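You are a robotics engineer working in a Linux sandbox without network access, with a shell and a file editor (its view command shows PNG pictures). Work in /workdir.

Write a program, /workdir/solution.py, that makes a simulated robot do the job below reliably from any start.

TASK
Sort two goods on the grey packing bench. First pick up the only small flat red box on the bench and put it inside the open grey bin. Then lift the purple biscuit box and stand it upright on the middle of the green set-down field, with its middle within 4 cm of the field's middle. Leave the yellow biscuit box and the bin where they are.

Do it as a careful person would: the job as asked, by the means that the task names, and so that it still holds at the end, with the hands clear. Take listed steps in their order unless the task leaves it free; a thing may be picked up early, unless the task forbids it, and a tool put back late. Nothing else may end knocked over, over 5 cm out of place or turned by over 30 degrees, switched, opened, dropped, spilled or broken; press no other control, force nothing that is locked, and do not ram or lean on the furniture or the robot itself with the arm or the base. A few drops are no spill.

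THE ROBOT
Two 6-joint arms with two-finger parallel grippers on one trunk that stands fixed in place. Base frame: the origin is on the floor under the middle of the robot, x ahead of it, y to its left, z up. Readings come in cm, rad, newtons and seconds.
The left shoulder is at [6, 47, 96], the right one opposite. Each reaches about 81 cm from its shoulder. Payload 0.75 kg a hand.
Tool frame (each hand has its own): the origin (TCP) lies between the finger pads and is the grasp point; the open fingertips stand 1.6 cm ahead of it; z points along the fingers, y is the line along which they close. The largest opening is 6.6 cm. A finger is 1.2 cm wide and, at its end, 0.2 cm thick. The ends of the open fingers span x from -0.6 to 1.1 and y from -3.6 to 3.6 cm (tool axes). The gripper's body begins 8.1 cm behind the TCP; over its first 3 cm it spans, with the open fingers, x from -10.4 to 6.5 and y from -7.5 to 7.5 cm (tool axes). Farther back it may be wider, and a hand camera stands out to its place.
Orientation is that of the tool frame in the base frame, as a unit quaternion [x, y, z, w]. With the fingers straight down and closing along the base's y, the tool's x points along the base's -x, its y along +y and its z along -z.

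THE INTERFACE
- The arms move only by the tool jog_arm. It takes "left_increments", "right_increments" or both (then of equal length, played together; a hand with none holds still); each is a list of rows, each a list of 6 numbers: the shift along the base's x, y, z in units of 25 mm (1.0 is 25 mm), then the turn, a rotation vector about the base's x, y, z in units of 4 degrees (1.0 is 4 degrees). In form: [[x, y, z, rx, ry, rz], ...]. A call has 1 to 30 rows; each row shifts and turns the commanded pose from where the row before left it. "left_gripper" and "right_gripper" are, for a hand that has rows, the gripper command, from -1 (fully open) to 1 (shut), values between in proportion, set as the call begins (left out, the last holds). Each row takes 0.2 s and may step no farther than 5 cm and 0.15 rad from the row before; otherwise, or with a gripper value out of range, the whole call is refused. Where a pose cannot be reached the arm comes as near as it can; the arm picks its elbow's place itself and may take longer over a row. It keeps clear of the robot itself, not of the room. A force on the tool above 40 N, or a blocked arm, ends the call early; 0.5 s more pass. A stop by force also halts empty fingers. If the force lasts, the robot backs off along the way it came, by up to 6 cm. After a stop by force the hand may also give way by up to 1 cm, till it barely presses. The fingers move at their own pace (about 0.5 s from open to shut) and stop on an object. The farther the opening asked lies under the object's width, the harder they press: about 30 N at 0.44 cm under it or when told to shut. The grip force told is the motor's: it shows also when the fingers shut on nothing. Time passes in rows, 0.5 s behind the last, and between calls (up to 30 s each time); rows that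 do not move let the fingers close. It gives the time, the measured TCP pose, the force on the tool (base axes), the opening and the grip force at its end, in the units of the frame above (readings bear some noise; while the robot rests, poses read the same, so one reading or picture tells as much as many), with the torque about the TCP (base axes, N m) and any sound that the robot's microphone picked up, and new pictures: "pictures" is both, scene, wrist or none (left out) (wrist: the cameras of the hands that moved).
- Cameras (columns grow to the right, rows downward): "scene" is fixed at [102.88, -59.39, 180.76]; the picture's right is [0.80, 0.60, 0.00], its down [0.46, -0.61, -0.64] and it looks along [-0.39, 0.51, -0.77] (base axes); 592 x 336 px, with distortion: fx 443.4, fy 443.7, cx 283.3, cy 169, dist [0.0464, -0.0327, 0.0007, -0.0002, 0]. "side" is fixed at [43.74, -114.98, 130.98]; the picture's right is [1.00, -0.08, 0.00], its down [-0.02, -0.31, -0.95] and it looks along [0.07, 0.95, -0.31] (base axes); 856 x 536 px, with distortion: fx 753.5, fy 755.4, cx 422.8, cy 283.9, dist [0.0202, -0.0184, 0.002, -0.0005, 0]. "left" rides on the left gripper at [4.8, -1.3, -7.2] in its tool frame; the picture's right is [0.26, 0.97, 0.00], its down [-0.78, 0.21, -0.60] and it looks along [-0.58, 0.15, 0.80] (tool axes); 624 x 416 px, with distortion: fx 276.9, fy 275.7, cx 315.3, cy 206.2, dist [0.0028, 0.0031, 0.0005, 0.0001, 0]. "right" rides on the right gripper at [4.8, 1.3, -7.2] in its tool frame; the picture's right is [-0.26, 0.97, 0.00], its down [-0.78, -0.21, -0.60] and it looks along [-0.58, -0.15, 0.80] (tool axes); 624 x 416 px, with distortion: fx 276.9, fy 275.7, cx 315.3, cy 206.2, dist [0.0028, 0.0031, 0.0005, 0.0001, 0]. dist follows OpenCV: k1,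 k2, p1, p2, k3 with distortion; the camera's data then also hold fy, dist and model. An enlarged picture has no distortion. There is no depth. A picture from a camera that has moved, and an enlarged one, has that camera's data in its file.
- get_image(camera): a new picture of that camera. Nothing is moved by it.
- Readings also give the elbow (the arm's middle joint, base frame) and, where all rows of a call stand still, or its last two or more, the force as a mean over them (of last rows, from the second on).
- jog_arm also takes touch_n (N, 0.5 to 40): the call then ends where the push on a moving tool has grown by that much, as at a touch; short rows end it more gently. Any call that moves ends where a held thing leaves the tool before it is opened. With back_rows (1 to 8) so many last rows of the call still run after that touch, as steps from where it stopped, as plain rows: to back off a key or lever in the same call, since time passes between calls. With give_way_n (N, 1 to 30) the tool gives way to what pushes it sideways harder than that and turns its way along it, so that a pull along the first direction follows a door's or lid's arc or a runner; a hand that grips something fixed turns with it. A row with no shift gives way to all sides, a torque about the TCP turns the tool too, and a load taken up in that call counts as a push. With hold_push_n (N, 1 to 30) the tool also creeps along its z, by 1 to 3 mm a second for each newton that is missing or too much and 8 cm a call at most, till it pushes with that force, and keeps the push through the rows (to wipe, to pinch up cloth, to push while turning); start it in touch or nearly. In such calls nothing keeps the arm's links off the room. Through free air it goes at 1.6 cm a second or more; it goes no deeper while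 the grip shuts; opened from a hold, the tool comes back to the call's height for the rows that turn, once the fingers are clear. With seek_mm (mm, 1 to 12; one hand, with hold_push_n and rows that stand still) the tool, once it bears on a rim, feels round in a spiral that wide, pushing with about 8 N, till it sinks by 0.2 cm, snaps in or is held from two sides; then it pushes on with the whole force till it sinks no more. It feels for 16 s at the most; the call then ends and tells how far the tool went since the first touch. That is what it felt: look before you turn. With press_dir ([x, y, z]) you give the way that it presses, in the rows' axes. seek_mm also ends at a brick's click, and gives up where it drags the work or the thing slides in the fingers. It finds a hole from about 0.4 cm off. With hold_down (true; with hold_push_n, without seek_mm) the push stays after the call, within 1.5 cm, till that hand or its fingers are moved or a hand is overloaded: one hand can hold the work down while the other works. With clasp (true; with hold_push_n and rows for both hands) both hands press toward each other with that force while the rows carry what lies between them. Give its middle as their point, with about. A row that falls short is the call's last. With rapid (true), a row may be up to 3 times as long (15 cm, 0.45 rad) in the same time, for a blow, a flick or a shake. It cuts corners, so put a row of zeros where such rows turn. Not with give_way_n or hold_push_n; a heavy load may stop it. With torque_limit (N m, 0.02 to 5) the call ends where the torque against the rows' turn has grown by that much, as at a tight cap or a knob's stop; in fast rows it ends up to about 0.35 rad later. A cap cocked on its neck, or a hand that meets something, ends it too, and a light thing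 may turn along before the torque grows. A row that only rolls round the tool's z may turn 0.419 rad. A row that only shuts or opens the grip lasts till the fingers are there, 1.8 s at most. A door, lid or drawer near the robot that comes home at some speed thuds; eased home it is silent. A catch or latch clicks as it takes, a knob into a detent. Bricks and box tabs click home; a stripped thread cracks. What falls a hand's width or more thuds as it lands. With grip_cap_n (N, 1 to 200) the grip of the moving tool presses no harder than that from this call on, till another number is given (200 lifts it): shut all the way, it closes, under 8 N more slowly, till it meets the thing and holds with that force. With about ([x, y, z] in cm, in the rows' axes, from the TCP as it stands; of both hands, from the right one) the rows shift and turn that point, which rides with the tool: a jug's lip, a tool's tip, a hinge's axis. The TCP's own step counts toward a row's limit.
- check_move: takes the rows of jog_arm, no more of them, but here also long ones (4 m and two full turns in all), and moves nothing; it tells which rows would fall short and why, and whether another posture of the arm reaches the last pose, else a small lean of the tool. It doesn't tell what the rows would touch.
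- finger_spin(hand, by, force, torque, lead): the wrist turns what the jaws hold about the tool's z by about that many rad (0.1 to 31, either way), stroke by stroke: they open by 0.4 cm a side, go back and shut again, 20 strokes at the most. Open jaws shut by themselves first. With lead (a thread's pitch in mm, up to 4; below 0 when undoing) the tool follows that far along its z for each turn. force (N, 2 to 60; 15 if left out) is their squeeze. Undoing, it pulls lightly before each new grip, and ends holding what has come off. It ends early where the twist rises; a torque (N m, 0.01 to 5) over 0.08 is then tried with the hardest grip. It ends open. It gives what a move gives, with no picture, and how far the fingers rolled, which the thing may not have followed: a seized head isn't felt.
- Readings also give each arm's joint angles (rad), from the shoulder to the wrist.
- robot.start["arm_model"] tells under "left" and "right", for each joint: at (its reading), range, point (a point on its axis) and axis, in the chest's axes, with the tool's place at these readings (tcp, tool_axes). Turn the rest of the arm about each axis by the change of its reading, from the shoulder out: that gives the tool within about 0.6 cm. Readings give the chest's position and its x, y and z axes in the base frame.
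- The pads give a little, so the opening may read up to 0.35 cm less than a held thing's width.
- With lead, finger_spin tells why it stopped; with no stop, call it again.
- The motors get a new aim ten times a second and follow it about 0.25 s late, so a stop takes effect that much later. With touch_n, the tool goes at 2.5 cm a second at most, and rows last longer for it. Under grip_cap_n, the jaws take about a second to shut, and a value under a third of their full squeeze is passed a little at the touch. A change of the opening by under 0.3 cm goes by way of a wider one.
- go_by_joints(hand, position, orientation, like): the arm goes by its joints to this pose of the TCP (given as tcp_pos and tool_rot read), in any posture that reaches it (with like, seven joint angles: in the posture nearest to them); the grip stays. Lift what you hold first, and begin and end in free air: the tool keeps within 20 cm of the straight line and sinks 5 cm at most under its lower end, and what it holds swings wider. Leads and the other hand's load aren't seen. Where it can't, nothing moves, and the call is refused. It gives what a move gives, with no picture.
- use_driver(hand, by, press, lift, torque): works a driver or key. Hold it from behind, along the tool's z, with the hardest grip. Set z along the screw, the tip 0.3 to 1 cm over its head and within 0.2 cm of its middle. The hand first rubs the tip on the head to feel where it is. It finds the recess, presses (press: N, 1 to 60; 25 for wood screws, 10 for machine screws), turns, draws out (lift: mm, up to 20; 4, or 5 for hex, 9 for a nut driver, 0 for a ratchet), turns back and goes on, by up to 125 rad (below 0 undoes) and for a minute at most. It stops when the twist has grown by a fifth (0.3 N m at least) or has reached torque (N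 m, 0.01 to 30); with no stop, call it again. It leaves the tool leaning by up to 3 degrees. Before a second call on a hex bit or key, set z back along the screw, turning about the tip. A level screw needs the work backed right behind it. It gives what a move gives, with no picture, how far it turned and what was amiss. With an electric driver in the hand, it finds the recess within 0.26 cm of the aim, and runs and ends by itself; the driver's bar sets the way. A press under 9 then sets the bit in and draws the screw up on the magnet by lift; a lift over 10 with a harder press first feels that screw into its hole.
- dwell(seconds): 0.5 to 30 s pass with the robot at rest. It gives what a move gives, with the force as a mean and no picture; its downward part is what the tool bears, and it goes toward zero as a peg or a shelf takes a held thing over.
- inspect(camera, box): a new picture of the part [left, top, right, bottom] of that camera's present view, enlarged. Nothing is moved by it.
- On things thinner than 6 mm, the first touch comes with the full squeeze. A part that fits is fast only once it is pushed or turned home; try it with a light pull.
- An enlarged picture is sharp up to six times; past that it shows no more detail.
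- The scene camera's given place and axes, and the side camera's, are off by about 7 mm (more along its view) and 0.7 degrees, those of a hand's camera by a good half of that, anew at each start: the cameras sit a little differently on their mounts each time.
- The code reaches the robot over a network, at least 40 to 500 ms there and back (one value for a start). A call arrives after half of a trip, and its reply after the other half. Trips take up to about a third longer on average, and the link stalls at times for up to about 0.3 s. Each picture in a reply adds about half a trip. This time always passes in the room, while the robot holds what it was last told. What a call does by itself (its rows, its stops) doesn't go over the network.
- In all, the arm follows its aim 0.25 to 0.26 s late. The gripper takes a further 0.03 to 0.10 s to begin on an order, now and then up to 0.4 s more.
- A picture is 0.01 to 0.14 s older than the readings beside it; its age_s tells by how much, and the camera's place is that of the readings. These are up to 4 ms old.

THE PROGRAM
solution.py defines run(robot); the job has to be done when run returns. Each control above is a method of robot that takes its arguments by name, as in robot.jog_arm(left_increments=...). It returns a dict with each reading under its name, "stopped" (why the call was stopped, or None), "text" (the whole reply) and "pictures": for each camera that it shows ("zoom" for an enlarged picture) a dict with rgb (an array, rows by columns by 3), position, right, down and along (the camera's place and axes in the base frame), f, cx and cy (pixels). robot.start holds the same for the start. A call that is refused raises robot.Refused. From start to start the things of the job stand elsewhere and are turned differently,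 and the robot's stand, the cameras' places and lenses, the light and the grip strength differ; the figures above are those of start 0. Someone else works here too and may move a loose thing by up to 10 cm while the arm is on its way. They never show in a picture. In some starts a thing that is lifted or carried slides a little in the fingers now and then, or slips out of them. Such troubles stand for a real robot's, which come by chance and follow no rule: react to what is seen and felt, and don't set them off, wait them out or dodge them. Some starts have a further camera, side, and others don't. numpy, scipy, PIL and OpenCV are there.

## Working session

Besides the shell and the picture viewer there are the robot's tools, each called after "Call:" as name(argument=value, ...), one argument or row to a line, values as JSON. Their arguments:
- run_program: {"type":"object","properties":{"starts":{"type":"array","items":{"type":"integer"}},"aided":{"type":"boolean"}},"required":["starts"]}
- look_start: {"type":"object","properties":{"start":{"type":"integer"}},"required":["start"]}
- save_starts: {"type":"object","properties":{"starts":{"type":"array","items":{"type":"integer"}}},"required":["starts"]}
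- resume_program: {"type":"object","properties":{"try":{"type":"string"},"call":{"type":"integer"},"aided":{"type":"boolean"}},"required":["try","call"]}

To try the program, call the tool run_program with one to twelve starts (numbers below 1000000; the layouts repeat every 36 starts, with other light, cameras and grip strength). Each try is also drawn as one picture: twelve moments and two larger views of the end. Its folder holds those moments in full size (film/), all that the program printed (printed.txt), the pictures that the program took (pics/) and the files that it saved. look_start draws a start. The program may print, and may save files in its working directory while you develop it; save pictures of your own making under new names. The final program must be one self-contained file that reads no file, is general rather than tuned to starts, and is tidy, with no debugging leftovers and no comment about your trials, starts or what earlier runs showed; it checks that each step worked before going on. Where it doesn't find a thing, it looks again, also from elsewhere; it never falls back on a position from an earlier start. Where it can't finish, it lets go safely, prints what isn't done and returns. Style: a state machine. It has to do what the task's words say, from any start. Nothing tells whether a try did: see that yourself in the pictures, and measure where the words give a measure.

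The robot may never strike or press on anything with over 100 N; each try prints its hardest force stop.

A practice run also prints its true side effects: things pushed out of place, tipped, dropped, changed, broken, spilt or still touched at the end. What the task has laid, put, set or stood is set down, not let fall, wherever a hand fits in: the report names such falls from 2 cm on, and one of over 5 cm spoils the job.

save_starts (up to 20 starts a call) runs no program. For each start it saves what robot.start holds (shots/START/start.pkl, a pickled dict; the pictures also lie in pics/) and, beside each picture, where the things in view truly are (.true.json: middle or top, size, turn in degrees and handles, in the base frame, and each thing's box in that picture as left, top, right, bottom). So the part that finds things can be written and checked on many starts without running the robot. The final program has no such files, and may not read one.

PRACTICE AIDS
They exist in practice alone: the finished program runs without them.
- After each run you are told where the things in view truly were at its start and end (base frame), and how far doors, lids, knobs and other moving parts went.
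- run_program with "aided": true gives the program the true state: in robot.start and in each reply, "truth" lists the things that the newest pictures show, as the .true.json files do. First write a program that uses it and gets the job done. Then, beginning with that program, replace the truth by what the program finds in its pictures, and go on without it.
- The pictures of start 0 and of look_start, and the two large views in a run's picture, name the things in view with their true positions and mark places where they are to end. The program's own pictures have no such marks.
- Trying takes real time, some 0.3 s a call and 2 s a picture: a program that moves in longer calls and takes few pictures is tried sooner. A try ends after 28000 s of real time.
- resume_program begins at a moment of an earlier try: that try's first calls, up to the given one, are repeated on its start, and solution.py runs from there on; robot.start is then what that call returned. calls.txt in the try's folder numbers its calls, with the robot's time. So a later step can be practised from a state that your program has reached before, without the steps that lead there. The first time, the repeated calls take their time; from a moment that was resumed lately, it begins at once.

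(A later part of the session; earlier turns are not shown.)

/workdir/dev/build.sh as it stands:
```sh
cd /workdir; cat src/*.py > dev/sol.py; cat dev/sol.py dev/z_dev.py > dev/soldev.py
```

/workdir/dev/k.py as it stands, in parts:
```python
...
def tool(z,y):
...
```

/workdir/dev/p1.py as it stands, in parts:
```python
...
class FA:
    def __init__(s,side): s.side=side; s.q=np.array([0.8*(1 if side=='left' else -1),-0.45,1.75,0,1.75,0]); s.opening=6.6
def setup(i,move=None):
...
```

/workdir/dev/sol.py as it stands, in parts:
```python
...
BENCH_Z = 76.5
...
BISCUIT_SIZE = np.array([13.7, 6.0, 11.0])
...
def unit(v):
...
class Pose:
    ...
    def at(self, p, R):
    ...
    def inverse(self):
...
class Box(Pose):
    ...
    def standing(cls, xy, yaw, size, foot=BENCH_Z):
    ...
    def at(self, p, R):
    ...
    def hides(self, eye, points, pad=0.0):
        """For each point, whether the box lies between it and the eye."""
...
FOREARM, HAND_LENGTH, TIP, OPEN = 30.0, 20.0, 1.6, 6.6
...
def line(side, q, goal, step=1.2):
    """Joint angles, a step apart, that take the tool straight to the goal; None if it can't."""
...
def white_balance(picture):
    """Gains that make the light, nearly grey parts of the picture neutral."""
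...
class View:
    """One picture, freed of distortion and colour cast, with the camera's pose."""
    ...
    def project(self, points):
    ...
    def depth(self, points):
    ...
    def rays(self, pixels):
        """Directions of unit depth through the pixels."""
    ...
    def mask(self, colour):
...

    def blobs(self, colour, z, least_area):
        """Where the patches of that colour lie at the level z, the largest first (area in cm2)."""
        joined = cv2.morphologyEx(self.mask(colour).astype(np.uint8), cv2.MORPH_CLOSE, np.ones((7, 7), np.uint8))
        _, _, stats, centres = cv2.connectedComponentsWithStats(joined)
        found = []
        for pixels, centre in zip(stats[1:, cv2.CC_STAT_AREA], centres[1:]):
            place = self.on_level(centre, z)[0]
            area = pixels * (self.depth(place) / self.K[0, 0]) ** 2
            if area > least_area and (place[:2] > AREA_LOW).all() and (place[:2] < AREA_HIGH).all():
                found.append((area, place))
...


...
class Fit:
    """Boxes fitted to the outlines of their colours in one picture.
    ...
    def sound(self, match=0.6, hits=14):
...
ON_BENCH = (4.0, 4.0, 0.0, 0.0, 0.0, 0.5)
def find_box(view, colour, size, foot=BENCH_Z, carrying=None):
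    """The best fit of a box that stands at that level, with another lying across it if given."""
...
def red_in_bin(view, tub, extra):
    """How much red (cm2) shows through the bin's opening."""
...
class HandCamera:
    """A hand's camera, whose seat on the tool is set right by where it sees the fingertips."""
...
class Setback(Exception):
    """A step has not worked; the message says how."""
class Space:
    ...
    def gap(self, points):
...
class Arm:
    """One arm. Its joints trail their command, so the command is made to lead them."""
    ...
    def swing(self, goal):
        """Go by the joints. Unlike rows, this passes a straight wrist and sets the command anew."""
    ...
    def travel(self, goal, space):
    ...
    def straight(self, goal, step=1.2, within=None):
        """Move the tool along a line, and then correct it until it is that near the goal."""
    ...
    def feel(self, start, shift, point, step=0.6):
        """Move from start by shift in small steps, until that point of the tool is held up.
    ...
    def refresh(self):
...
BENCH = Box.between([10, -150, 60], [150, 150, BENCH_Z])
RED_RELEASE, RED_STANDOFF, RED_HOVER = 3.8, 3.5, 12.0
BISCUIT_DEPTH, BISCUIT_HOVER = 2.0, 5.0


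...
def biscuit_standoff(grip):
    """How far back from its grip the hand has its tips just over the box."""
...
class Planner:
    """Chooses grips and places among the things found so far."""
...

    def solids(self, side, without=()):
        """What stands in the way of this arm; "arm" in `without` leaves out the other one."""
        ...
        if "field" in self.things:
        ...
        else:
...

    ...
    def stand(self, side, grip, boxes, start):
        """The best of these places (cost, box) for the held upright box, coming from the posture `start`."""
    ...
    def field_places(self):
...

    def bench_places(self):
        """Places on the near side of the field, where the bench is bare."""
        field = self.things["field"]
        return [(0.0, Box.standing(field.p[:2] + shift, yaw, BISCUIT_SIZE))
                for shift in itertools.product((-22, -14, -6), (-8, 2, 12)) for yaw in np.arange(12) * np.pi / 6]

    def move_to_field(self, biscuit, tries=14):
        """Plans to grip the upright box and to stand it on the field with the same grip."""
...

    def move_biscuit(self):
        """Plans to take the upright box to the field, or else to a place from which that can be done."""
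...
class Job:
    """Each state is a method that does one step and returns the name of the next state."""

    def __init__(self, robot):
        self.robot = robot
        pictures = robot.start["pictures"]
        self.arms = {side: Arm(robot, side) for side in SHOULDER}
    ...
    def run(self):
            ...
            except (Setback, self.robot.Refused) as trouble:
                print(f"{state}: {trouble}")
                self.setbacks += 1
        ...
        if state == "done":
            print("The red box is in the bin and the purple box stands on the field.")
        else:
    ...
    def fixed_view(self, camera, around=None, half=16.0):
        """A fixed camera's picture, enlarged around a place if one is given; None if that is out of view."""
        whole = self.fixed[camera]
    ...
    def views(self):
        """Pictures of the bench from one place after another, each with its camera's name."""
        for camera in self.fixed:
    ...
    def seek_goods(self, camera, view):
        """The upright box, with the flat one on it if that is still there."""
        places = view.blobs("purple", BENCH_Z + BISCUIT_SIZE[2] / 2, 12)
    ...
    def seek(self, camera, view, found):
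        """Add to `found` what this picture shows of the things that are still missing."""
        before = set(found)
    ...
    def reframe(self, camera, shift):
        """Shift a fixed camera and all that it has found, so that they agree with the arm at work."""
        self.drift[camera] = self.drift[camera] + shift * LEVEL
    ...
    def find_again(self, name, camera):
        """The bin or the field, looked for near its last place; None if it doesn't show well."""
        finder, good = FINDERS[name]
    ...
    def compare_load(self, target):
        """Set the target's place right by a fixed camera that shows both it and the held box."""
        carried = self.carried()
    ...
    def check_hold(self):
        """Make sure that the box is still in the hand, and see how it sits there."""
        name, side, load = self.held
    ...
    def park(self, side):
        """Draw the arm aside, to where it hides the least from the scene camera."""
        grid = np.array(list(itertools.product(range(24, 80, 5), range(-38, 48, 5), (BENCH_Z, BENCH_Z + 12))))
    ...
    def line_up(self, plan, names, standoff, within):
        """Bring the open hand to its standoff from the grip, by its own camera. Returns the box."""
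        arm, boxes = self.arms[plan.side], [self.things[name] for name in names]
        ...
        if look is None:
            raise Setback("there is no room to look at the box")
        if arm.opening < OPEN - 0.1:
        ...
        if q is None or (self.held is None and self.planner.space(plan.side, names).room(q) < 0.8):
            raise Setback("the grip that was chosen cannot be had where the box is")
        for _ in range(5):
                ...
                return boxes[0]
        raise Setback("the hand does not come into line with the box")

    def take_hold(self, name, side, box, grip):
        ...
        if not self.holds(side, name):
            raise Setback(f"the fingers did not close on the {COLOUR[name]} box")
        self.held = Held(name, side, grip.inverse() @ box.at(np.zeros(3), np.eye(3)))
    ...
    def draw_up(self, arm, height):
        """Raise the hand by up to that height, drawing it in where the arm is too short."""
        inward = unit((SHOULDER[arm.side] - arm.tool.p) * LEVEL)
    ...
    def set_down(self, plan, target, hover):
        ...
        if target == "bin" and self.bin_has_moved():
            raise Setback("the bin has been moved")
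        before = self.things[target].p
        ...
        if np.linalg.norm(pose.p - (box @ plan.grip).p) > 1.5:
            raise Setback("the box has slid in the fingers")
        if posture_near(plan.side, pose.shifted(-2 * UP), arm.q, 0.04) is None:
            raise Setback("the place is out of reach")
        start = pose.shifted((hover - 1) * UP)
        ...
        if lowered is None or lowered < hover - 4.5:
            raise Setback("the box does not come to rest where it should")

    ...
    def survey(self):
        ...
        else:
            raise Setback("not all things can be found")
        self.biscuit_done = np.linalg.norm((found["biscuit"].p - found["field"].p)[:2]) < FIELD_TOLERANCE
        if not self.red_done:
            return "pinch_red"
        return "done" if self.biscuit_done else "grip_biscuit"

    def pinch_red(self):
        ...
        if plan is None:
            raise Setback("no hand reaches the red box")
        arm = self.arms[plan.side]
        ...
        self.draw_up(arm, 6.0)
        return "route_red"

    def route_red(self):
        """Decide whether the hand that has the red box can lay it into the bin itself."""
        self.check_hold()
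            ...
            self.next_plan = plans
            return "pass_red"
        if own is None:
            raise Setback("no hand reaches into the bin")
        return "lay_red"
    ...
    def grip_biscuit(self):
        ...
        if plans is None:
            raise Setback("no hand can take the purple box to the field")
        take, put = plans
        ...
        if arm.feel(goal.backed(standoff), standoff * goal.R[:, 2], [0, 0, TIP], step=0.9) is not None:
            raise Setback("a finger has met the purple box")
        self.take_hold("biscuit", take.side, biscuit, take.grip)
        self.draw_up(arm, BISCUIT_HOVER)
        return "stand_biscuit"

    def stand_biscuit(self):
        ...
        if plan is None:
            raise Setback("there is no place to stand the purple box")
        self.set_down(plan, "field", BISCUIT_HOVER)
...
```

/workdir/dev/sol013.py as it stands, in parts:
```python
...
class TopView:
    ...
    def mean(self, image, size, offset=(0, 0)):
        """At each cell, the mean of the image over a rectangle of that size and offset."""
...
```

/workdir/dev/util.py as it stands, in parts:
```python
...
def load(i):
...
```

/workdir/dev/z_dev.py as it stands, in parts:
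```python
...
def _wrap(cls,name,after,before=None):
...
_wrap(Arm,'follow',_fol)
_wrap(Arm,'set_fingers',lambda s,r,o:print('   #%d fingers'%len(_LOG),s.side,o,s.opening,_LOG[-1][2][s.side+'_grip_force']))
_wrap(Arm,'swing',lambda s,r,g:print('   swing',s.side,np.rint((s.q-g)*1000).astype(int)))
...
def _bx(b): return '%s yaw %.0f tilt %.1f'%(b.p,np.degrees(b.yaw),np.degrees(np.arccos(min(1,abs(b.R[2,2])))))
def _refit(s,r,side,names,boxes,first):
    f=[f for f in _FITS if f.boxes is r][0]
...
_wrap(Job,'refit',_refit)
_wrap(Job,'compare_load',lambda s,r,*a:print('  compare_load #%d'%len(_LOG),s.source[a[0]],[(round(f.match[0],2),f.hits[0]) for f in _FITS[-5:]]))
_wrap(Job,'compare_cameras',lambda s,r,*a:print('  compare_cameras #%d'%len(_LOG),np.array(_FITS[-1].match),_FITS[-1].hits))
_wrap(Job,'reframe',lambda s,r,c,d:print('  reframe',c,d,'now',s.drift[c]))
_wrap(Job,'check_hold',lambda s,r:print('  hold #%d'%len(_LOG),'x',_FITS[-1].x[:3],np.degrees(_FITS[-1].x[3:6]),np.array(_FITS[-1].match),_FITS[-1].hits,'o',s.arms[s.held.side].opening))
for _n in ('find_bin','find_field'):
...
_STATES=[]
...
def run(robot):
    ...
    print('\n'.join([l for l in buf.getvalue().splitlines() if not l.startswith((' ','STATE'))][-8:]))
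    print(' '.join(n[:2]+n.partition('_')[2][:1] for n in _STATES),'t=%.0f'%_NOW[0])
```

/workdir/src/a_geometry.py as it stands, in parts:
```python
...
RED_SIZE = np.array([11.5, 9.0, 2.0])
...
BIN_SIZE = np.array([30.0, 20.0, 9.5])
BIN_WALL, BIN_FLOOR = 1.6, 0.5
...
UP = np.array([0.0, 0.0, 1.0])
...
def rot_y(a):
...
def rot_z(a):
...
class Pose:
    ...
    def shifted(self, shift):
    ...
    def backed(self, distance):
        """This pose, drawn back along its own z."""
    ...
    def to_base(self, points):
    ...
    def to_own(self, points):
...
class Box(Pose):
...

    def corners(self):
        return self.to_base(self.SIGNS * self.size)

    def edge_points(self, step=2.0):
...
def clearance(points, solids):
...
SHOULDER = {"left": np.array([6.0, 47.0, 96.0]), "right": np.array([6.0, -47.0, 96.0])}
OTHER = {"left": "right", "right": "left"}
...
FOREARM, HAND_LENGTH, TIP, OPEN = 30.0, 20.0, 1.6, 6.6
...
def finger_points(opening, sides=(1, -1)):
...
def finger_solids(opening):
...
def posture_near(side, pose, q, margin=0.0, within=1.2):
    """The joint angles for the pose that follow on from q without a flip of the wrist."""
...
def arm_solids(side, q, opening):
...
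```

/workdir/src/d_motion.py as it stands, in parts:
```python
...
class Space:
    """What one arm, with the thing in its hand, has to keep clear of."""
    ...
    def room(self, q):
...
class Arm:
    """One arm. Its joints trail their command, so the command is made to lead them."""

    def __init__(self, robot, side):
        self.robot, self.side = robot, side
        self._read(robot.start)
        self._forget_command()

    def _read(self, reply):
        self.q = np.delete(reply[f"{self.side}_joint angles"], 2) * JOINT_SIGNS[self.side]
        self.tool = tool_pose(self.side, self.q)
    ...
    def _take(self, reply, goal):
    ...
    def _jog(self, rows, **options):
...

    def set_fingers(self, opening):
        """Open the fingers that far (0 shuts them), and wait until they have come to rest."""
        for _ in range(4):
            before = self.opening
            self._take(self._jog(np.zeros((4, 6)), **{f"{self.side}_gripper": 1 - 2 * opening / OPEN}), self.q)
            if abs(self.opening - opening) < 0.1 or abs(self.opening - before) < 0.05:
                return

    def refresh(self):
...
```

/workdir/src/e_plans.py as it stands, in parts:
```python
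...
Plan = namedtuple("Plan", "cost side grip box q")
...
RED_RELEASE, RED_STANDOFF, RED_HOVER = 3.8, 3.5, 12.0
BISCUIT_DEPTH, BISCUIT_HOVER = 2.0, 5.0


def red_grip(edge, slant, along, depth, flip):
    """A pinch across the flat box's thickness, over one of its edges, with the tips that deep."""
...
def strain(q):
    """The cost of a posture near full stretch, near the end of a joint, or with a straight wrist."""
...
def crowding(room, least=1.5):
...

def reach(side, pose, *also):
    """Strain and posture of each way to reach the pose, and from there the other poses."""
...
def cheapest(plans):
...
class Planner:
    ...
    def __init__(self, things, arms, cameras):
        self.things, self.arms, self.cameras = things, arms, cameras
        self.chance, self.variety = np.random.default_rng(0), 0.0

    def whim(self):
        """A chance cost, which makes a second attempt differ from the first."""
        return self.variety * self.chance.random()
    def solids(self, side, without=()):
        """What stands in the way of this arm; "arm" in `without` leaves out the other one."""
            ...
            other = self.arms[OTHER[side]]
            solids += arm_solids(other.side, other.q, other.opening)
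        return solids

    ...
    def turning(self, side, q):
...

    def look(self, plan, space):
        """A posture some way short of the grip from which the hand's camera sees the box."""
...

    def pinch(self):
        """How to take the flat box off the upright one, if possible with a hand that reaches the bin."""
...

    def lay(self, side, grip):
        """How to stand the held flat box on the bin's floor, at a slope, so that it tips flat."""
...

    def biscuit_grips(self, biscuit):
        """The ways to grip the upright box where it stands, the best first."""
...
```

```bash
cd /workdir && python - <<'E'
import re
def sub(path,a,b,cnt=1):
    s=open(path).read(); assert s.count(a)>=1,(path,a); 
    if cnt==1: assert s.count(a)==1,(path,a,s.count(a))
    open(path,'w').write(s.replace(a,b))
# geometry
sub('src/a_geometry.py','''    def corners(self):
''','''    def grown(self, by):
        return Box(self.p, self.R, self.size + 2 * by)

    def corners(self):
''')
# motion
sub('src/d_motion.py','''    """One arm. Its joints trail their command, so the command is made to lead them."""

    def __init__(self, robot, side):
        self.robot, self.side = robot, side
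''','''    """One arm. Its joints trail their command, so the command is made to lead them.

    `holding` names the box in its hand, and `load` is that box in the tool's frame.
    """

    def __init__(self, robot, side):
        self.robot, self.side = robot, side
        self.holding = self.load = None
''')
sub('src/d_motion.py','''    def set_fingers(self, opening):
        """Open the fingers that far (0 shuts them), and wait until they have come to rest."""
        for _ in range(4):
            before = self.opening
            self._take(self._jog(np.zeros((4, 6)), **{f"{self.side}_gripper": 1 - 2 * opening / OPEN}), self.q)
            if abs(self.opening - opening) < 0.1 or abs(self.opening - before) < 0.05:
                return
''','''    def _set_fingers(self, opening, **options):
        """Command that opening, and wait until the fingers have come to rest."""
        options[f"{self.side}_gripper"] = 1 - 2 * opening / OPEN
        for _ in range(4):
            before = self.opening
            self._take(self._jog(np.zeros((5, 6)), **options), self.q)
            if abs(self.opening - opening) < 0.1 or abs(self.opening - before) < 0.05:
                return

    def shut(self, force):
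        self._set_fingers(0.0, grip_cap_n=force)

    def open(self, opening=OPEN):
        self.holding = self.load = None
        self._set_fingers(opening)

    def carried(self):
        return self.tool @ self.load
''')
# plans
sub('src/e_plans.py','''        self.chance, self.variety = np.random.default_rng(0), 0.0
''','''        self.chance, self.variety = np.random.default_rng(0), 0.0
        # By how much each arm has seen the other one to be off its readings.
        self.skew = {side: np.zeros(3) for side in arms}
''')
sub('src/e_plans.py','''            solids += arm_solids(other.side, other.q, other.opening)
''','''            parts = arm_solids(other.side, other.q, other.opening) + ([other.carried()] if other.load else [])
            solids += [part.grown(1.0).shifted(self.skew[side]) for part in parts]
''')
s=open('src/e_plans.py').read()
a=s.index('    def look(self'); b=s.index('    def pinch(self')
s=s[:a]+'''    def look(self, plan, space, doubt=1.0):
        """A posture short of the grip from which the hand sees the box, even if that is `doubt` off."""
        goal = plan.box @ plan.grip
        points = np.vstack([plan.box.edge_points(), plan.box.grown(doubt).edge_points(3.0)])
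        rises = (5.0, 2.5) if abs(goal.R[2, 2]) < 0.3 else (0.0, 2.5)
        looks = []
        for back, across, rise in itertools.product({9 + 2 * doubt, 11.0, 8.5}, (0.0, 3.5, 7.0, 10.0), rises):
            pose = goal.backed(back).shifted(across * goal.R[:, 0] + rise * UP)
            q = posture_near(plan.side, pose, plan.q, 0.14)
            if q is not None:
                unseen = self.cameras[plan.side].in_tool.unseen(pose.to_own(points)).mean()
                cost = 8 * unseen + 0.05 * across + 0.1 * abs(rise - rises[0]) + 0.3 * strain(q)
                looks.append(plan._replace(cost=cost + crowding(space.room(q) - doubt), q=q))
        return cheapest(looks)

'''+s[b:]
a=s.index('    def lay(self'); b=s.index('    def biscuit_grips(self')
s=s[:a]+'''    def lay(self, side, grip, tub=None):
        """How to stand the held flat box on the bin's floor, at a slope, so that it tips flat."""
        tub = tub or self.things["bin"]
        space = self.space(side, ["red", "arm"], opening=RED_RELEASE)
        best = Plan(np.inf, side, grip, None, None)
        for cost, forward, box in SLOPES:
            if cost >= best.cost:
                break
            if forward @ grip.R[:, 2] < 0.45:
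                continue
            cost, box = cost + self.whim(), tub @ box
            pose = box @ grip
            for effort, q in reach(side, pose, pose.shifted(RED_HOVER * UP), pose.backed(5.0)):
                if cost + effort < best.cost:
                    plan = Plan(cost + effort + crowding(space.room(q), 0.8), side, grip, box, q)
                    best = cheapest([best, plan]) or best
        return cheapest([best])

    def second_grips(self, taker, first):
        """Grips (cost, grip) on the flat box that keep off the first one, by how they suit the bin."""
        fingers = [first @ part for part in finger_solids(OPEN)]
        lays, grips = {}, []
        for slant, along in ((0, 0.0), (25, 0.0), (45, 0.0), (45, -2.5), (60, -2.5)):
            for edge, sign, flip in itertools.product(range(4), (1, -1) if slant else (0,), (1, -1)):
                grip = red_grip(edge, np.radians(sign * slant), sign * along, 2.8, flip)
                if clearance(grip.to_base(finger_points(OPEN)), fingers) > 1.2:
                    kind = (slant, along, edge % 2, sign * flip)
                    if kind not in lays:
                        lay = self.lay(taker, grip)
                        lays[kind] = lay.cost if lay else NO_LAY
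                    grips.append((lays[kind] + 0.01 * slant, grip))
            if slant and min(lays.values(), default=np.inf) < 3:
                break
        return grips

    def hand_over(self, giver, grip):
        """Plans for the giving and the taking hand, with a grip that suits the bin if there is one."""
        taker = OTHER[giver]
        grips = self.second_grips(taker, grip)
        fixed = {side: self.solids(side, ["red", "arm"]) for side in SHOULDER}
        giving_space, options = Space(giver, fixed[giver]), []
        for *place, yaw in itertools.product((30, 37, 44), (-14, 0, 14), (100, 106), np.arange(18) * np.pi / 9):
            box = Box(place, rot_z(yaw), RED_SIZE)
            for effort, q in reach(giver, box @ grip, (box @ grip).backed(7.0)):
                cost = effort + crowding(giving_space.room(q) - 2.0) + self.turning(giver, q)
                give = Plan(cost, giver, grip, box, q)
                for lay_cost, other in grips if give.cost < np.inf else ():
                    for effort, q in reach(taker, box @ other, (box @ other).backed(9.0)):
                        cost = give.cost + lay_cost + effort + self.turning(taker, q) + self.whim()
                        options.append((give, Plan(cost, taker, other, box, q)))
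        best = (np.inf, None)
        for give, take in sorted(options, key=lambda option: option[1].cost):
            if take.cost >= best[0]:
                break
            partner = arm_solids(giver, give.q, OPEN)[:-len(finger_solids(OPEN))]
            space = Space(taker, fixed[taker] + partner)
            cost = take.cost + crowding(space.room(take.q) - 1.5)
            look = cost < best[0] and self.look(take, space, ARMS_DOUBT)
            if look and cost + 0.3 * look.cost < best[0]:
                best = (cost + 0.3 * look.cost, (give, take))
        return best[1]

'''+s[b:]
s=s.replace('''BISCUIT_DEPTH, BISCUIT_HOVER = 2.0, 5.0
''','''BISCUIT_DEPTH, BISCUIT_HOVER = 2.0, 5.0
ARMS_DOUBT, NO_LAY = 3.0, 20.0
''')
s=s.replace('''def reach(side, pose, *also):''','''def slopes():
    """Ways for the flat box to stand on one edge in the bin, with room to tip flat.

    Each is a cost, the direction of that edge in the box's frame, and the box in the bin's frame.
    """
    inner = BIN_SIZE[:2] / 2 - BIN_WALL
    for edge, face, heading in itertools.product(range(4), (1, -1), np.arange(24) * np.pi / 12):
        frame, half = rot_z(edge * np.pi / 2) @ np.diag([1, face, face]), RED_SIZE[edge % 2] / 2
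        for u, v in itertools.product((0, -3, 3, -6, 6), (0, -1.5, 1.5)):
            flat = Box([u, v, BIN_FLOOR - BIN_SIZE[2] / 2], rot_z(heading) @ frame.T, RED_SIZE)
            cost = crowding((inner - np.abs(flat.corners()[:, :2])).min() + 0.6, 2.0) + 0.3 * (face < 0)
            foot = flat.to_base(half * frame[:, 0])
            for slope in np.radians([35, 43, 51, 60, 67, 73]) if cost < np.inf else ():
                R = rot_z(heading) @ rot_y(slope)
                box = Box(foot + R @ [-half, 0, RED_SIZE[2] / 2], R @ frame.T, RED_SIZE)
                yield cost + 0.25 * half * np.sin(slope), frame[:, 0], box


SLOPES = sorted(slopes(), key=lambda way: way[0])


def reach(side, pose, *also):''')
open('src/e_plans.py','w').write(s)
E
sed -n '/def move_biscuit/,$p' src/e_plans.py | head -5
```

```text
    def move_biscuit(self):
        """Plans to take the upright box to the field, or else to a place from which that can be done."""
        biscuit = self.things["biscuit"]
        direct = self.move_to_field(biscuit)
        if direct[0] < 9:
```

```bash
cd /workdir && python - <<'E'
s=open('src/e_plans.py').read()
a=s.index('    def move_biscuit(self')
s=s[:a]+'''    def move_biscuit(self):
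        """Plans to take the upright box to the field, or else to a place from which that can be done."""
        biscuit = self.things["biscuit"]
        options = [self.move_to_field(biscuit)]
        if options[0][0] >= HARD_MOVE:
            onward = [(self.move_to_field(box, tries=1)[0], box) for _, box in self.bench_places(turns=6)]
            places = [(cost, box.at(box.p, rot_z(half_turn) @ box.R))
                      for cost, box in onward if cost < HARD_MOVE for half_turn in (0, np.pi)]
            for take in self.biscuit_grips(biscuit)[:8]:
                put = self.stand(take.side, take.grip, places, take.q)
                if put and self.look(take, self.space(take.side, ["biscuit"])):
                    options.append((take.cost + put.cost + 2, (take, put)))
        return min(options, key=lambda option: option[0])[1]


'''
s=s.replace('''    def bench_places(self):
        """Places on the near side of the field, where the bench is bare."""
        field = self.things["field"]
        return [(0.0, Box.standing(field.p[:2] + shift, yaw, BISCUIT_SIZE))
                for shift in itertools.product((-22, -14, -6), (-8, 2, 12)) for yaw in np.arange(12) * np.pi / 6]
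''','''    def bench_places(self, turns=12):
        """Places on the near side of the field, where the bench is bare."""
        field = self.things["field"]
        return [(0.0, Box.standing(field.p[:2] + shift, turn * np.pi / 6, BISCUIT_SIZE))
                for shift in itertools.product((-22, -14, -6), (-8, 2, 12)) for turn in range(turns)]
''')
s=s.replace("ARMS_DOUBT, NO_LAY = 3.0, 20.0\n","ARMS_DOUBT = 3.0  # How far one hand may be from where the other expects it.\nHARD_MOVE, NO_LAY = 9.0, 20.0  # Costs.\n")
open('src/e_plans.py','w').write(s)
E
cat > src/f_job.py <<'E'
# --------------------------------------------------------------- the state machine

COLOUR = {"red": "red", "biscuit": "purple"}
GRIP_WIDTH = {"red": (1.3, 2.8), "biscuit": (5.2, 6.35)}
GRIP_FORCE = {"red": 24.0, "biscuit": 18.0}  # A harder squeeze dents the cartons.
FINDERS = {"bin": (find_bin, 0.62), "field": (find_field, 0.2)}
FIELD_TOLERANCE = 2.6
MOST_SETBACKS, MOST_PASSES, MOST_STEPS = 12, 5, 70
LEVEL = np.array([1.0, 1.0, 0.0])


def rest_posture(side, outward):
    return np.array([outward * np.sign(SHOULDER[side][1]), -0.45, 1.75, 0.0, 1.75, 0.0])


def best_fit(view, boxes, names, spread, axes, also=()):
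    """The best fit from several starts: a step either way along each axis, and `also` these shifts."""
    starts = [np.zeros(3), *(3.5 * axes), *(-3.5 * axes), *also]
    return max((Fit(view, [box.shifted(start) for box in boxes], [COLOUR[name] for name in names], spread,
                    (0.3, 0.3, 0.03), 3.5) for start in starts), key=lambda fit: fit.score)


class Job:
    """Each state is a method that does one step and returns the name of the next state."""

    def __init__(self, robot):
        self.robot = robot
        pictures = robot.start["pictures"]
        self.arms = {side: Arm(robot, side) for side in SHOULDER}
        self.cameras = {side: HandCamera(pictures[side], arm.tool) for side, arm in self.arms.items()}
        self.fixed = {name: View(pictures[name], white_balance(pictures[name]))
                      for name in ("scene", "side") if name in pictures}
        self.drift = {name: np.zeros(3) for name in self.fixed}
        self.things, self.source = {}, {}
        self.planner = Planner(self.things, self.arms, self.cameras)
        self.next_plan = None
        self.red_done = self.biscuit_done = False
        self.setbacks = self.passes = 0

    def run(self):
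        state = "begin"
        for _ in range(MOST_STEPS):
            if state == "done" or self.setbacks > MOST_SETBACKS:
                break
            try:
                state = getattr(self, state)()
            except (Setback, self.robot.Refused) as trouble:
                print(f"{state}: {trouble}")
                self.setbacks += 1
                self.planner.variety = min(0.4 * (self.setbacks - 1), 2.0)
                state = "recover"
        if state == "done":
            print("The red box is in the bin and the purple box stands on the field.")
        else:
            self.give_up()

    @property
    def carrier(self):
        """The arm that holds a box, if one does."""
        return next((arm for arm in self.arms.values() if arm.holding), None)

    # ---- looking

    def hand_view(self, side, tool=None):
        arm = self.arms[side]
        picture = self.robot.get_image(camera=side)["pictures"][side]
        return self.cameras[side].view(picture, tool or arm.tool, arm.opening)

    def fixed_view(self, camera, around=None, half=16.0):
        """A fixed camera's picture, enlarged around a place if one is given; None if that is out of view."""
        whole = self.fixed[camera]
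        if around is None:
            picture = self.robot.get_image(camera=camera)["pictures"][camera]
        else:
            centre = whole.project(around - self.drift[camera])
            pixels = whole.K[0, 0] * half / whole.depth(around)
            box = np.clip([centre - pixels, centre + pixels], 0, [whole.width, whole.height]).astype(int)
            if (box[1] - box[0]).min() < max(pixels * 0.7, 8):
                return None
            picture = self.robot.inspect(camera=camera, box=box.ravel().tolist())["pictures"]["zoom"]
        view = View(picture, whole.gains)
        view.pose = view.pose.shifted(self.drift[camera])
        view.solids = [solid for arm in self.arms.values() for solid in arm_solids(arm.side, arm.q, arm.opening)]
        return view

    def views(self):
        """Pictures of the bench from one place after another, each with its camera's name."""
        for camera in self.fixed:
            yield camera, self.fixed_view(camera)
        for side, arm in self.arms.items():
            for inward in (0.9, 0.45):
                arm.travel(rest_posture(side, -inward) + [0, 0.45, -0.45, 0, 0, 0], self.planner.space(side))
                yield side, self.hand_view(side)
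            self.park(side)

    def seek_goods(self, camera, view):
        """The upright box, with the flat one on it if that is still there."""
        places = view.blobs("purple", BENCH_Z + BISCUIT_SIZE[2] / 2, 12)
        if places and camera in self.fixed:
            view = self.fixed_view(camera, places[0] + UP) or view
        fit = None if self.red_done else find_box(view, "purple", BISCUIT_SIZE, carrying=("red", RED_SIZE))
        fit = fit or find_box(view, "purple", BISCUIT_SIZE)
        return dict(zip(("biscuit", "red"), fit.boxes)) if fit else {}

    def seek(self, camera, view, found):
        """Add to `found` what this picture shows of the things that are still missing."""
        before = set(found)
        if "biscuit" not in found:
            found.update(self.seek_goods(camera, view))
        if "yellow" not in found:
            for place in view.blobs("yellow", BENCH_Z + BISCUIT_SIZE[2] / 2, 45)[:1]:
                if place[0] > 30:
                    found["yellow"] = Box.standing(place, 0, [14.0, 14.0, BISCUIT_SIZE[2]])
        goods = [found[name] for name in COLOUR if name in found]
        for name, (finder, good) in FINDERS.items():
            if name not in found:
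                box, quality = finder(view, goods + [found[key] for key in found.keys() & {"bin"}])
                if quality > good:
                    found[name] = box
        if "red" not in found and "bin" in found and red_in_bin(view, found["bin"], goods) > 10:
            self.red_done = True
        self.source.update({name: camera for name in found.keys() - before})

    def reframe(self, camera, shift):
        """Shift a fixed camera and all that it has found, so that they agree with the arm at work."""
        self.drift[camera] = self.drift[camera] + shift * LEVEL
        for name, box in self.things.items():
            if self.source[name] == camera:
                self.things[name] = box.shifted(shift * LEVEL)

    def first_fit(self, side, names, boxes):
        """The boxes in the hand's picture, looked for well beyond where they are thought to be."""
        view = self.hand_view(side)
        spread = (2.5, 2.5, 2.5, 0.1, 0.1, 0.2) if self.carrier else (2.5, 2.5, 1.5, 0.06, 0.06, 0.1)
        patches = [view.pose.p + view.rays(centre)[0] * view.depth(boxes[0].p) - boxes[0].p
                   for _, centre in view.patches(COLOUR[names[0]])[:1]]
        return best_fit(view, boxes, names, spread, view.pose.R.T[:2], [p for p in patches if np.linalg.norm(p) < 12])

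    def close_fit(self, side, names, boxes):
        return Fit(self.hand_view(side), boxes, [COLOUR[name] for name in names],
                   (0.8, 0.8, 0.8, 0.03, 0.03, 0.04), (0.3, 0.3, 0.03), 1.5)

    def compare_cameras(self, names, boxes):
        """Split the difference between the camera that found these boxes and the hand's camera."""
        camera, known = self.source[names[0]], [self.things[name] for name in names]
        view = self.fixed_view(camera, known[0].p) if camera in self.fixed else None
        fit = view and Fit(view, known, [COLOUR[name] for name in names], ON_BENCH, (0.3, 0.3, 0.03))
        if fit and fit.sound():
            self.reframe(camera, 0.6 * (boxes[0].p - fit.box.p))
        self.things.update(zip(names, boxes))

    def find_again(self, name, camera):
        """The bin or the field, looked for near its last place; None if it doesn't show well."""
        finder, good = FINDERS[name]
        in_front = [self.things[key] for key in COLOUR if key in self.things] + [self.carrier.carried()]
        box, quality = finder(self.fixed_view(camera), in_front, near=self.things[name].p)
        return box if quality > good else None

    def bin_has_moved(self):
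        tub = self.things["bin"]
        seen = self.source["bin"] in self.fixed and self.find_again("bin", self.source["bin"])
        if not seen:
            return False
        self.things["bin"] = seen
        return np.linalg.norm(seen.p - tub.p) + 12 * abs(np.sin(seen.yaw - tub.yaw)) > 2.0

    def compare_load(self, target):
        """Set the target's place right by a fixed camera that shows both it and the held box."""
        carried = self.carrier.carried()
        for camera in sorted(self.fixed, key=lambda camera: camera != self.source[target]):
            view = self.fixed_view(camera, carried.p, 15.0)
            spread = (3.0, 3.0, 0.05 if camera == "scene" else 1.0, 0.08, 0.08, 0.08)
            fit = view and best_fit(view, [carried], [self.carrier.holding], spread, np.eye(3)[:2])
            if fit and fit.sound(0.6, 20):
                seen = self.things[target] if camera == self.source[target] else self.find_again(target, camera)
                if seen:
                    self.things[target], self.source[target] = seen, camera
                    return self.reframe(camera, carried.p - fit.box.p)

    def check_hold(self):
        """Make sure that the box is still in the hand, and see how it sits there."""
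        arm = self.carrier
        if not self.grips(arm, arm.holding):
            raise Setback(f"the {COLOUR[arm.holding]} box is no longer in the hand")
        fit = Fit(self.hand_view(arm.side, Pose(np.zeros(3))), [arm.load], [COLOUR[arm.holding]],
                  (1.0, 0.1, 1.0, 0.02, 0.2, 0.02))
        if fit.sound():
            arm.load = fit.box

    # ---- moves shared by several states

    def park(self, side):
        """Draw the arm aside, to where it hides the least from the scene camera."""
        grid = np.array(list(itertools.product(range(24, 80, 5), range(-38, 48, 5), (BENCH_Z, BENCH_Z + 12))))
        eye = self.fixed["scene"].pose.p

        def hidden(outward):
            solids = arm_solids(side, rest_posture(side, outward), OPEN)
            return np.any([solid.hides(eye, grid, 2.0) for solid in solids], axis=0).mean() + 0.01 * outward

        self.arms[side].travel(rest_posture(side, min((0.3, 0.8, 1.4), key=hidden)), self.planner.space(side))

    def carry(self, q):
        arm = self.carrier
        arm.travel(q, self.planner.space(arm.side, opening=arm.opening, load=arm.load))

    @staticmethod
    def grips(arm, name):
        return GRIP_WIDTH[name][0] < arm.opening < GRIP_WIDTH[name][1]

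    def look_at(self, plan, names):
        """Bring the open hand to where its camera has a full view of the boxes. Returns them as seen."""
        arm, giver = self.arms[plan.side], self.carrier
        boxes = [giver.carried()] if giver else [self.things[name] for name in names]
        for _ in range(3):
            space = self.planner.space(plan.side)
            look = self.planner.look(plan._replace(box=boxes[0]), space, ARMS_DOUBT if giver else 1.0)
            if look is None:
                raise Setback("there is no room to look at the box")
            arm.travel(look.q, space)
            fit = self.first_fit(plan.side, names, boxes)
            if fit.match[0] < 0.4 or fit.hits[0] < 14:
                break
            settled = fit.match[0] > 0.7 and np.linalg.norm(fit.box.p - boxes[0].p) < 3.5
            boxes = fit.boxes
            if giver:
                self.planner.set_skew(plan.side, fit.box.p - giver.carried().p)
            else:
                self.compare_cameras(names, boxes)
            if settled:
                return boxes
        raise Setback(f"the {plan.side} hand does not see the {COLOUR[names[0]]} box where it should be")

    def line_up(self, plan, names, standoff, within):
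        """Bring the open hand to its standoff from the grip, by its own camera. Returns the box."""
        arm, boxes = self.arms[plan.side], self.look_at(plan, names)
        q = posture_near(plan.side, boxes[0] @ plan.grip, arm.q, 0.04)
        if q is None or (self.carrier is None and self.planner.space(plan.side, names).room(q) < 0.8):
            raise Setback("the grip that was chosen cannot be had where the box is")
        for _ in range(5):
            arm.straight((boxes[0] @ plan.grip).backed(standoff), within=within)
            fit = self.close_fit(plan.side, names, boxes)
            if fit.match[0] < 0.55 or fit.hits[0] < 14:
                raise Setback(f"the {COLOUR[names[0]]} box is no longer where the {plan.side} hand saw it")
            boxes = fit.boxes
            miss = (boxes[0] @ plan.grip).backed(standoff - TIP).to_own(arm.tool.to_base([0, 0, TIP]))
            if (np.abs(miss) < [0.7, within, 0.7]).all():
                return boxes[0]
        raise Setback("the hand does not come into line with the box")

    def take_hold(self, name, plan):
        arm = self.arms[plan.side]
        arm.shut(GRIP_FORCE[name])
        if not self.grips(arm, name):
            raise Setback(f"the fingers did not close on the {COLOUR[name]} box")
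        arm.holding, arm.load = name, plan.grip.inverse() @ plan.box.at(np.zeros(3), np.eye(3))
        self.things.pop(name, None)

    def draw_up(self, arm, height):
        """Raise the hand by up to that height, drawing it in where the arm is too short."""
        inward = unit((SHOULDER[arm.side] - arm.tool.p) * LEVEL)
        for share, pull in itertools.product((1.0, 0.5), (0.0, 0.3)):
            goal = arm.tool.shifted(share * height * (UP + pull * inward))
            if line(arm.side, arm.q, goal):
                return arm.straight(goal, within=1.0)

    def hover(self, plan):
        """Carry the held box to over its planned place."""
        self.carry(posture_near(plan.side, (plan.box @ plan.grip).shifted(HOVER[self.carrier.holding] * UP), plan.q))
        self.check_hold()

    def lower(self, box, grip):
        """Lower the held box onto that place until it bears, let go of it, and draw the hand back."""
        arm = self.carrier
        name, pose, hover = arm.holding, box @ arm.load.inverse(), HOVER[arm.holding] - 1
        if np.linalg.norm(pose.p - (box @ grip).p) > 1.5:
            raise Setback("the box has slid in the fingers")
        if posture_near(arm.side, pose.shifted(-2 * UP), arm.q, 0.04) is None:
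            raise Setback("the place is out of reach")
        start, corners = pose.shifted(hover * UP), box.corners()
        arm.straight(start, within=0.4)
        foot = pose.to_own(corners[corners[:, 2] < corners[:, 2].min() + 0.1].mean(0))
        lowered = arm.feel(start, -(hover + 3.5) * UP, foot)
        if lowered is None or lowered < hover - 3.5:
            raise Setback("the box does not come to rest where it should")
        if name == "red":
            arm.open(RED_RELEASE)
            arm.straight(arm.tool.backed(5.0), step=0.5)
            self.draw_up(arm, 9.0)
            arm.open()
        else:
            self.things[name] = arm.carried()
            arm.open()
            arm.straight(arm.tool.backed(biscuit_standoff(grip) + 1.5), step=0.6)

    def set_down(self, plan, target):
        """Carry the held box over its place at the target, line it up there, and leave it there."""
        before = self.things[target]
        self.hover(plan)
        if target == "bin" and self.bin_has_moved():
            raise Setback("the bin has been moved")
        self.compare_load(target)
        self.lower(plan.box.shifted(self.things[target].p - before.p), plan.grip)

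    def clear_away(self, arm):
        """Open the hand, draw it out of where it is, and park it."""
        if arm.opening < OPEN - 0.1:
            arm.open()
        if arm.tool.p[2] < 109:
            if line(arm.side, arm.q, arm.tool.backed(6.0)):
                arm.straight(arm.tool.backed(6.0))
            self.draw_up(arm, 8.0)
        self.park(arm.side)

    # ---- states

    def begin(self):
        for arm in self.arms.values():
            arm.swing(arm.q - [0, 0.05, 0, 0, 0, 0])
        return "survey"

    def survey(self):
        for side in self.arms:
            self.park(side)
            self.hand_view(side)
        found = {name: self.things[name] for name in self.things.keys() & {"field"}}
        self.things.pop("red", None)
        for camera, view in self.views():
            self.seek(camera, view, found)
            self.things.update(found)
            if {"biscuit", "bin", "field"} <= found.keys() and (self.red_done or "red" in found):
                break
        else:
            raise Setback("not all things can be found")
        self.biscuit_done = np.linalg.norm((found["biscuit"].p - found["field"].p)[:2]) < FIELD_TOLERANCE
        if not self.red_done:
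            return "pinch_red"
        return "done" if self.biscuit_done else "grip_biscuit"

    def pinch_red(self):
        plan = self.planner.pinch()
        if plan is None:
            raise Setback("no hand reaches the red box")
        arm = self.arms[plan.side]
        red = self.line_up(plan, ["red", "biscuit"], RED_STANDOFF, 0.4)
        arm.straight((red @ plan.grip).shifted(0.3 * UP), step=0.8, within=0.2)
        self.take_hold("red", plan)
        self.draw_up(arm, 6.0)
        return "route_red"

    def route_red(self):
        """Decide whether the hand that has the red box can lay it into the bin itself."""
        self.check_hold()
        self.bin_has_moved()
        side, grip = self.carrier.side, self.carrier.load.inverse()
        self.next_plan = own = self.planner.lay(side, grip)
        if own and own.cost < 3.5:
            return "lay_red"
        plans = self.planner.hand_over(side, grip) if self.passes < MOST_PASSES else None
        if plans and (own is None or plans[1].cost + 2.5 + self.passes < own.cost):
            self.next_plan = plans
            return "pass_red"
        if own is None:
            raise Setback("no hand reaches into the bin")
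        return "lay_red"

    def pass_red(self):
        give, take = self.next_plan
        giver, taker = self.arms[give.side], self.arms[take.side]
        self.carry(give.q)
        self.check_hold()
        red = self.line_up(take, ["red"], RED_STANDOFF + 0.8, 0.4)
        taker.straight(red @ take.grip, step=0.8, within=0.2)
        self.take_hold("red", take)
        self.passes += 1
        giver.open()
        giver.straight(giver.tool.backed(7.0))
        self.park(give.side)
        self.planner.set_skew(give.side, np.zeros(3))
        return "route_red"

    def lay_red(self):
        self.set_down(self.next_plan, "bin")
        return "survey"

    def grip_biscuit(self):
        plans = self.planner.move_biscuit()
        if plans is None:
            raise Setback("no hand can take the purple box to the field")
        take, put = plans
        self.next_plan = self.things["field"].inverse() @ put.box
        arm, standoff = self.arms[take.side], biscuit_standoff(take.grip)
        goal = self.line_up(take, ["biscuit"], standoff, 0.12) @ take.grip
        if arm.feel(goal.backed(standoff), standoff * goal.R[:, 2], [0, 0, TIP], step=0.9) is not None:
            raise Setback("a finger has met the purple box")
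        self.take_hold("biscuit", take)
        self.draw_up(arm, HOVER["biscuit"])
        return "stand_biscuit"

    def stand_biscuit(self):
        self.check_hold()
        arm, grip = self.carrier, self.carrier.load.inverse()
        staging = np.linalg.norm(self.next_plan.p[:2]) > 4
        places = [(0.0, self.things["field"] @ self.next_plan)] if staging else self.planner.field_places()
        plan = (self.planner.stand(arm.side, grip, places, arm.q)
                or self.planner.stand(arm.side, grip, self.planner.bench_places(), arm.q))
        if plan is None:
            raise Setback("there is no place to stand the purple box")
        self.set_down(plan, "field")
        return "survey"

    def recover(self):
        """Get the hands clear, and go on from what they hold."""
        for arm in self.arms.values():
            arm.refresh()
            if arm.holding and not self.grips(arm, arm.holding):
                arm.open()
        for arm in self.arms.values():
            if not arm.holding:
                self.clear_away(arm)
        arm = self.carrier
        if arm is None:
            return "survey"
        low = BENCH_Z + HOVER[arm.holding] - arm.carried().corners()[:, 2].min()
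        if low > 1:
            self.draw_up(arm, low)
        return "route_red" if arm.holding == "red" else "stand_biscuit"

    def give_up(self):
        """Set down on the bench what is still held, get the hands clear, and tell what is not done."""
        for _ in range(3):
            try:
                self.recover()
                plan = self.carrier and self.planner.put_aside(self.carrier)
                if plan:
                    self.hover(plan)
                    self.lower(plan.box, plan.grip)
                    self.park(plan.side)
                break
            except (Setback, self.robot.Refused) as trouble:
                print(f"letting go: {trouble}")
        if self.carrier:
            print(f"The {self.carrier.side} hand has found no safe place for the {COLOUR[self.carrier.holding]} box.")
        if not self.red_done:
            print("Not done: the red box is not in the bin.")
        if not self.biscuit_done:
            print("Not done: the purple box does not stand on the middle of the field.")


def run(robot):
    Job(robot).run()
E
python - <<'E'
def sub(path,a,b):
    s=open(path).read(); assert s.count(a)==1,(path,a,s.count(a))
    open(path,'w').write(s.replace(a,b))
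p='/workdir/src/e_plans.py'
s=open(p).read()
s=s.replace("RED_RELEASE, RED_STANDOFF, RED_HOVER = 3.8, 3.5, 12.0\nBISCUIT_DEPTH, BISCUIT_HOVER = 2.0, 5.0\n",'RED_RELEASE, RED_STANDOFF, BISCUIT_DEPTH = 3.8, 3.5, 2.0\nHOVER = {"red": 12.0, "biscuit": 5.0}\n')
s=s.replace("RED_HOVER",'HOVER["red"]').replace("BISCUIT_HOVER",'HOVER["biscuit"]')
open(p,'w').write(s)
sub(p,'''    def solids(self, side, without=()):''','''    def set_skew(self, side, skew):
        """Note by how much this arm sees the other one to be off its readings."""
        self.skew = {side: skew, OTHER[side]: -skew}

    def solids(self, side, without=()):''')
sub(p,'''        # By how much each arm has seen the other one to be off its readings.
''','')
sub(p,'''    def move_to_field(self''','''    def put_aside(self, arm):
        """How to leave the held box on the bare bench."""
        grip = arm.load.inverse()
        if arm.holding == "biscuit":
            here = Box.standing(arm.carried().p, arm.carried().yaw, BISCUIT_SIZE)
            return self.stand(arm.side, grip, self.bench_places() + [(0.0, here)], arm.q)
        space = self.space(arm.side, ["arm"])
        spots = [Box.standing([x, y], 0, BIN_SIZE, BENCH_Z - BIN_FLOOR)
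                 for x, y in itertools.product((34, 42, 50), range(-30, 31, 15))]
        plans = (self.lay(arm.side, grip, spot) for spot in spots)
        return cheapest(plan for plan in plans if plan and space.gap(plan.box.grown(3).shifted(7 * UP).edge_points()))

    def move_to_field(self''')
p='/workdir/src/b_vision.py'
sub(p,'''    def blobs(self, colour, z, least_area):
        """Where the patches of that colour lie at the level z, the largest first (area in cm2)."""
        joined = cv2.morphologyEx(self.mask(colour).astype(np.uint8), cv2.MORPH_CLOSE, np.ones((7, 7), np.uint8))
        _, _, stats, centres = cv2.connectedComponentsWithStats(joined)
        found = []
        for pixels, centre in zip(stats[1:, cv2.CC_STAT_AREA], centres[1:]):
''','''    def patches(self, colour):
        """The size in pixels and the centre of each patch of that colour, the largest first."""
        joined = cv2.morphologyEx(self.mask(colour).astype(np.uint8), cv2.MORPH_CLOSE, np.ones((7, 7), np.uint8))
        _, _, stats, centres = cv2.connectedComponentsWithStats(joined)
        return sorted(zip(stats[1:, cv2.CC_STAT_AREA], centres[1:]), key=lambda patch: -patch[0])

    def blobs(self, colour, z, least_area):
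        """Where the patches of that colour lie at the level z, the largest first (area in cm2)."""
        found = []
        for pixels, centre in self.patches(colour):
''')
p='/workdir/dev/z_dev.py'
s=open(p).read()
s=s.replace("_wrap(Arm,'set_fingers',lambda s,r,o:","_wrap(Arm,'_set_fingers',lambda s,r,o,**k:")
a=s.index('def _refit'); b=s.index("_wrap(Job,'compare_load'")
s=s[:a]+'''def _refit(s,f,side,names,boxes):
    print('  refit #%d'%len(_LOG),side,names,_bx(f.box),'d',f.box.p-boxes[0].p,'match',np.array(f.match),f.hits,'mount',s.cameras[side].mount.p-s.cameras[side].given.p)
_wrap(Job,'first_fit',_refit); _wrap(Job,'close_fit',_refit)
def _plan(n):
    def after(s,r,*a,**k):
        if sys._getframe(2).f_code.co_name in ('route_red','pinch_red','grip_biscuit','stand_biscuit') and r:
            for p in ([r] if isinstance(r,Plan) else r):
                t=p.box@p.grip; print('  plan',n,p.side,'cost %.1f'%p.cost,'at',t.p,'z',t.R[:,2],'grip',p.grip.p,p.grip.R[:,2],'box',_bx(p.box))
    _wrap(Planner,n,after)
import sys
for _n in ('pinch','lay','hand_over','move_biscuit','stand'): _plan(_n)
'''+s[b:]
s=s.replace("s.arms[s.held.side].opening","s.carrier.opening")
s=s.replace("print(' '.join(n[:2]+n.partition('_')[2][:1] for n in _STATES)","print(' '.join(n[:2]+n.partition('_')[2][:1] for n in _STATES[:40])")
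open(p,'w').write(s)
E
sh dev/build.sh; python -m pyflakes dev/sol.py; sed -i 's/s.opening=6.6/s.opening=6.6; s.load=None/; s/s.q=np.array(\[0.8/s.q=np.array([0.3/' dev/p1.py; cd dev; time python p1.py 0 10 5 2 13 9
```

```text
 0 r 3.9 hd   0 p[-3.5  0. ] pass 0.1 4.6 [ 37.   0. 100.] hd 135 p[ 3. -0.] lay l 3.5 sl 73 | B r 1.2 0.4 tilt 42 d 0 t 7 26 1
10 r 4.3 hd 165 p[ 3.6 -0. ] pass 0.2 5.0 [ 44.   0. 106.] hd  60 p[-3.  -2.5] lay l 3.8 sl 73 | B r 1.1 1.1 tilt 15 d 0 t 6 17 0
 5 r 3.8 hd   0 p[-3.5  0. ] pass 0.1 3.7 [ 30.  14. 100.] hd-155 p[ 3. -0.] lay l 3.0 sl 67 | B r 0.7 0.6 tilt 30 d 0 t 1 16 1
 2 r 5.4 hd -45 p[-4.   2.5] pass 0.2 5.0 [ 30.   0. 100.] hd  60 p[-3.  -2.5] lay l 3.9 sl 73 | B r 0.7 0.9 tilt 30 d 0 t 6 14 1
13 r 4.3 hd  15 p[-3.6  0. ] pass 0.1 1.6 [ 37.   0. 100.] hd 180 p[ 3. -0.] lay l 1.3 sl 60 NO B t 4 5 15
 9 r 3.9 hd   0 p[-3.5  0. ] pass 0.1 1.5 [ 37.  14. 100.] hd 180 p[ 3. -0.] lay l 1.1 sl 51 | B l 1.5 1.8 tilt 30 d 18 t 5 3 9
python3.13: No module named pyflakes

real	2m19.859s
user	2m18.161s
sys	0m0.389s
```

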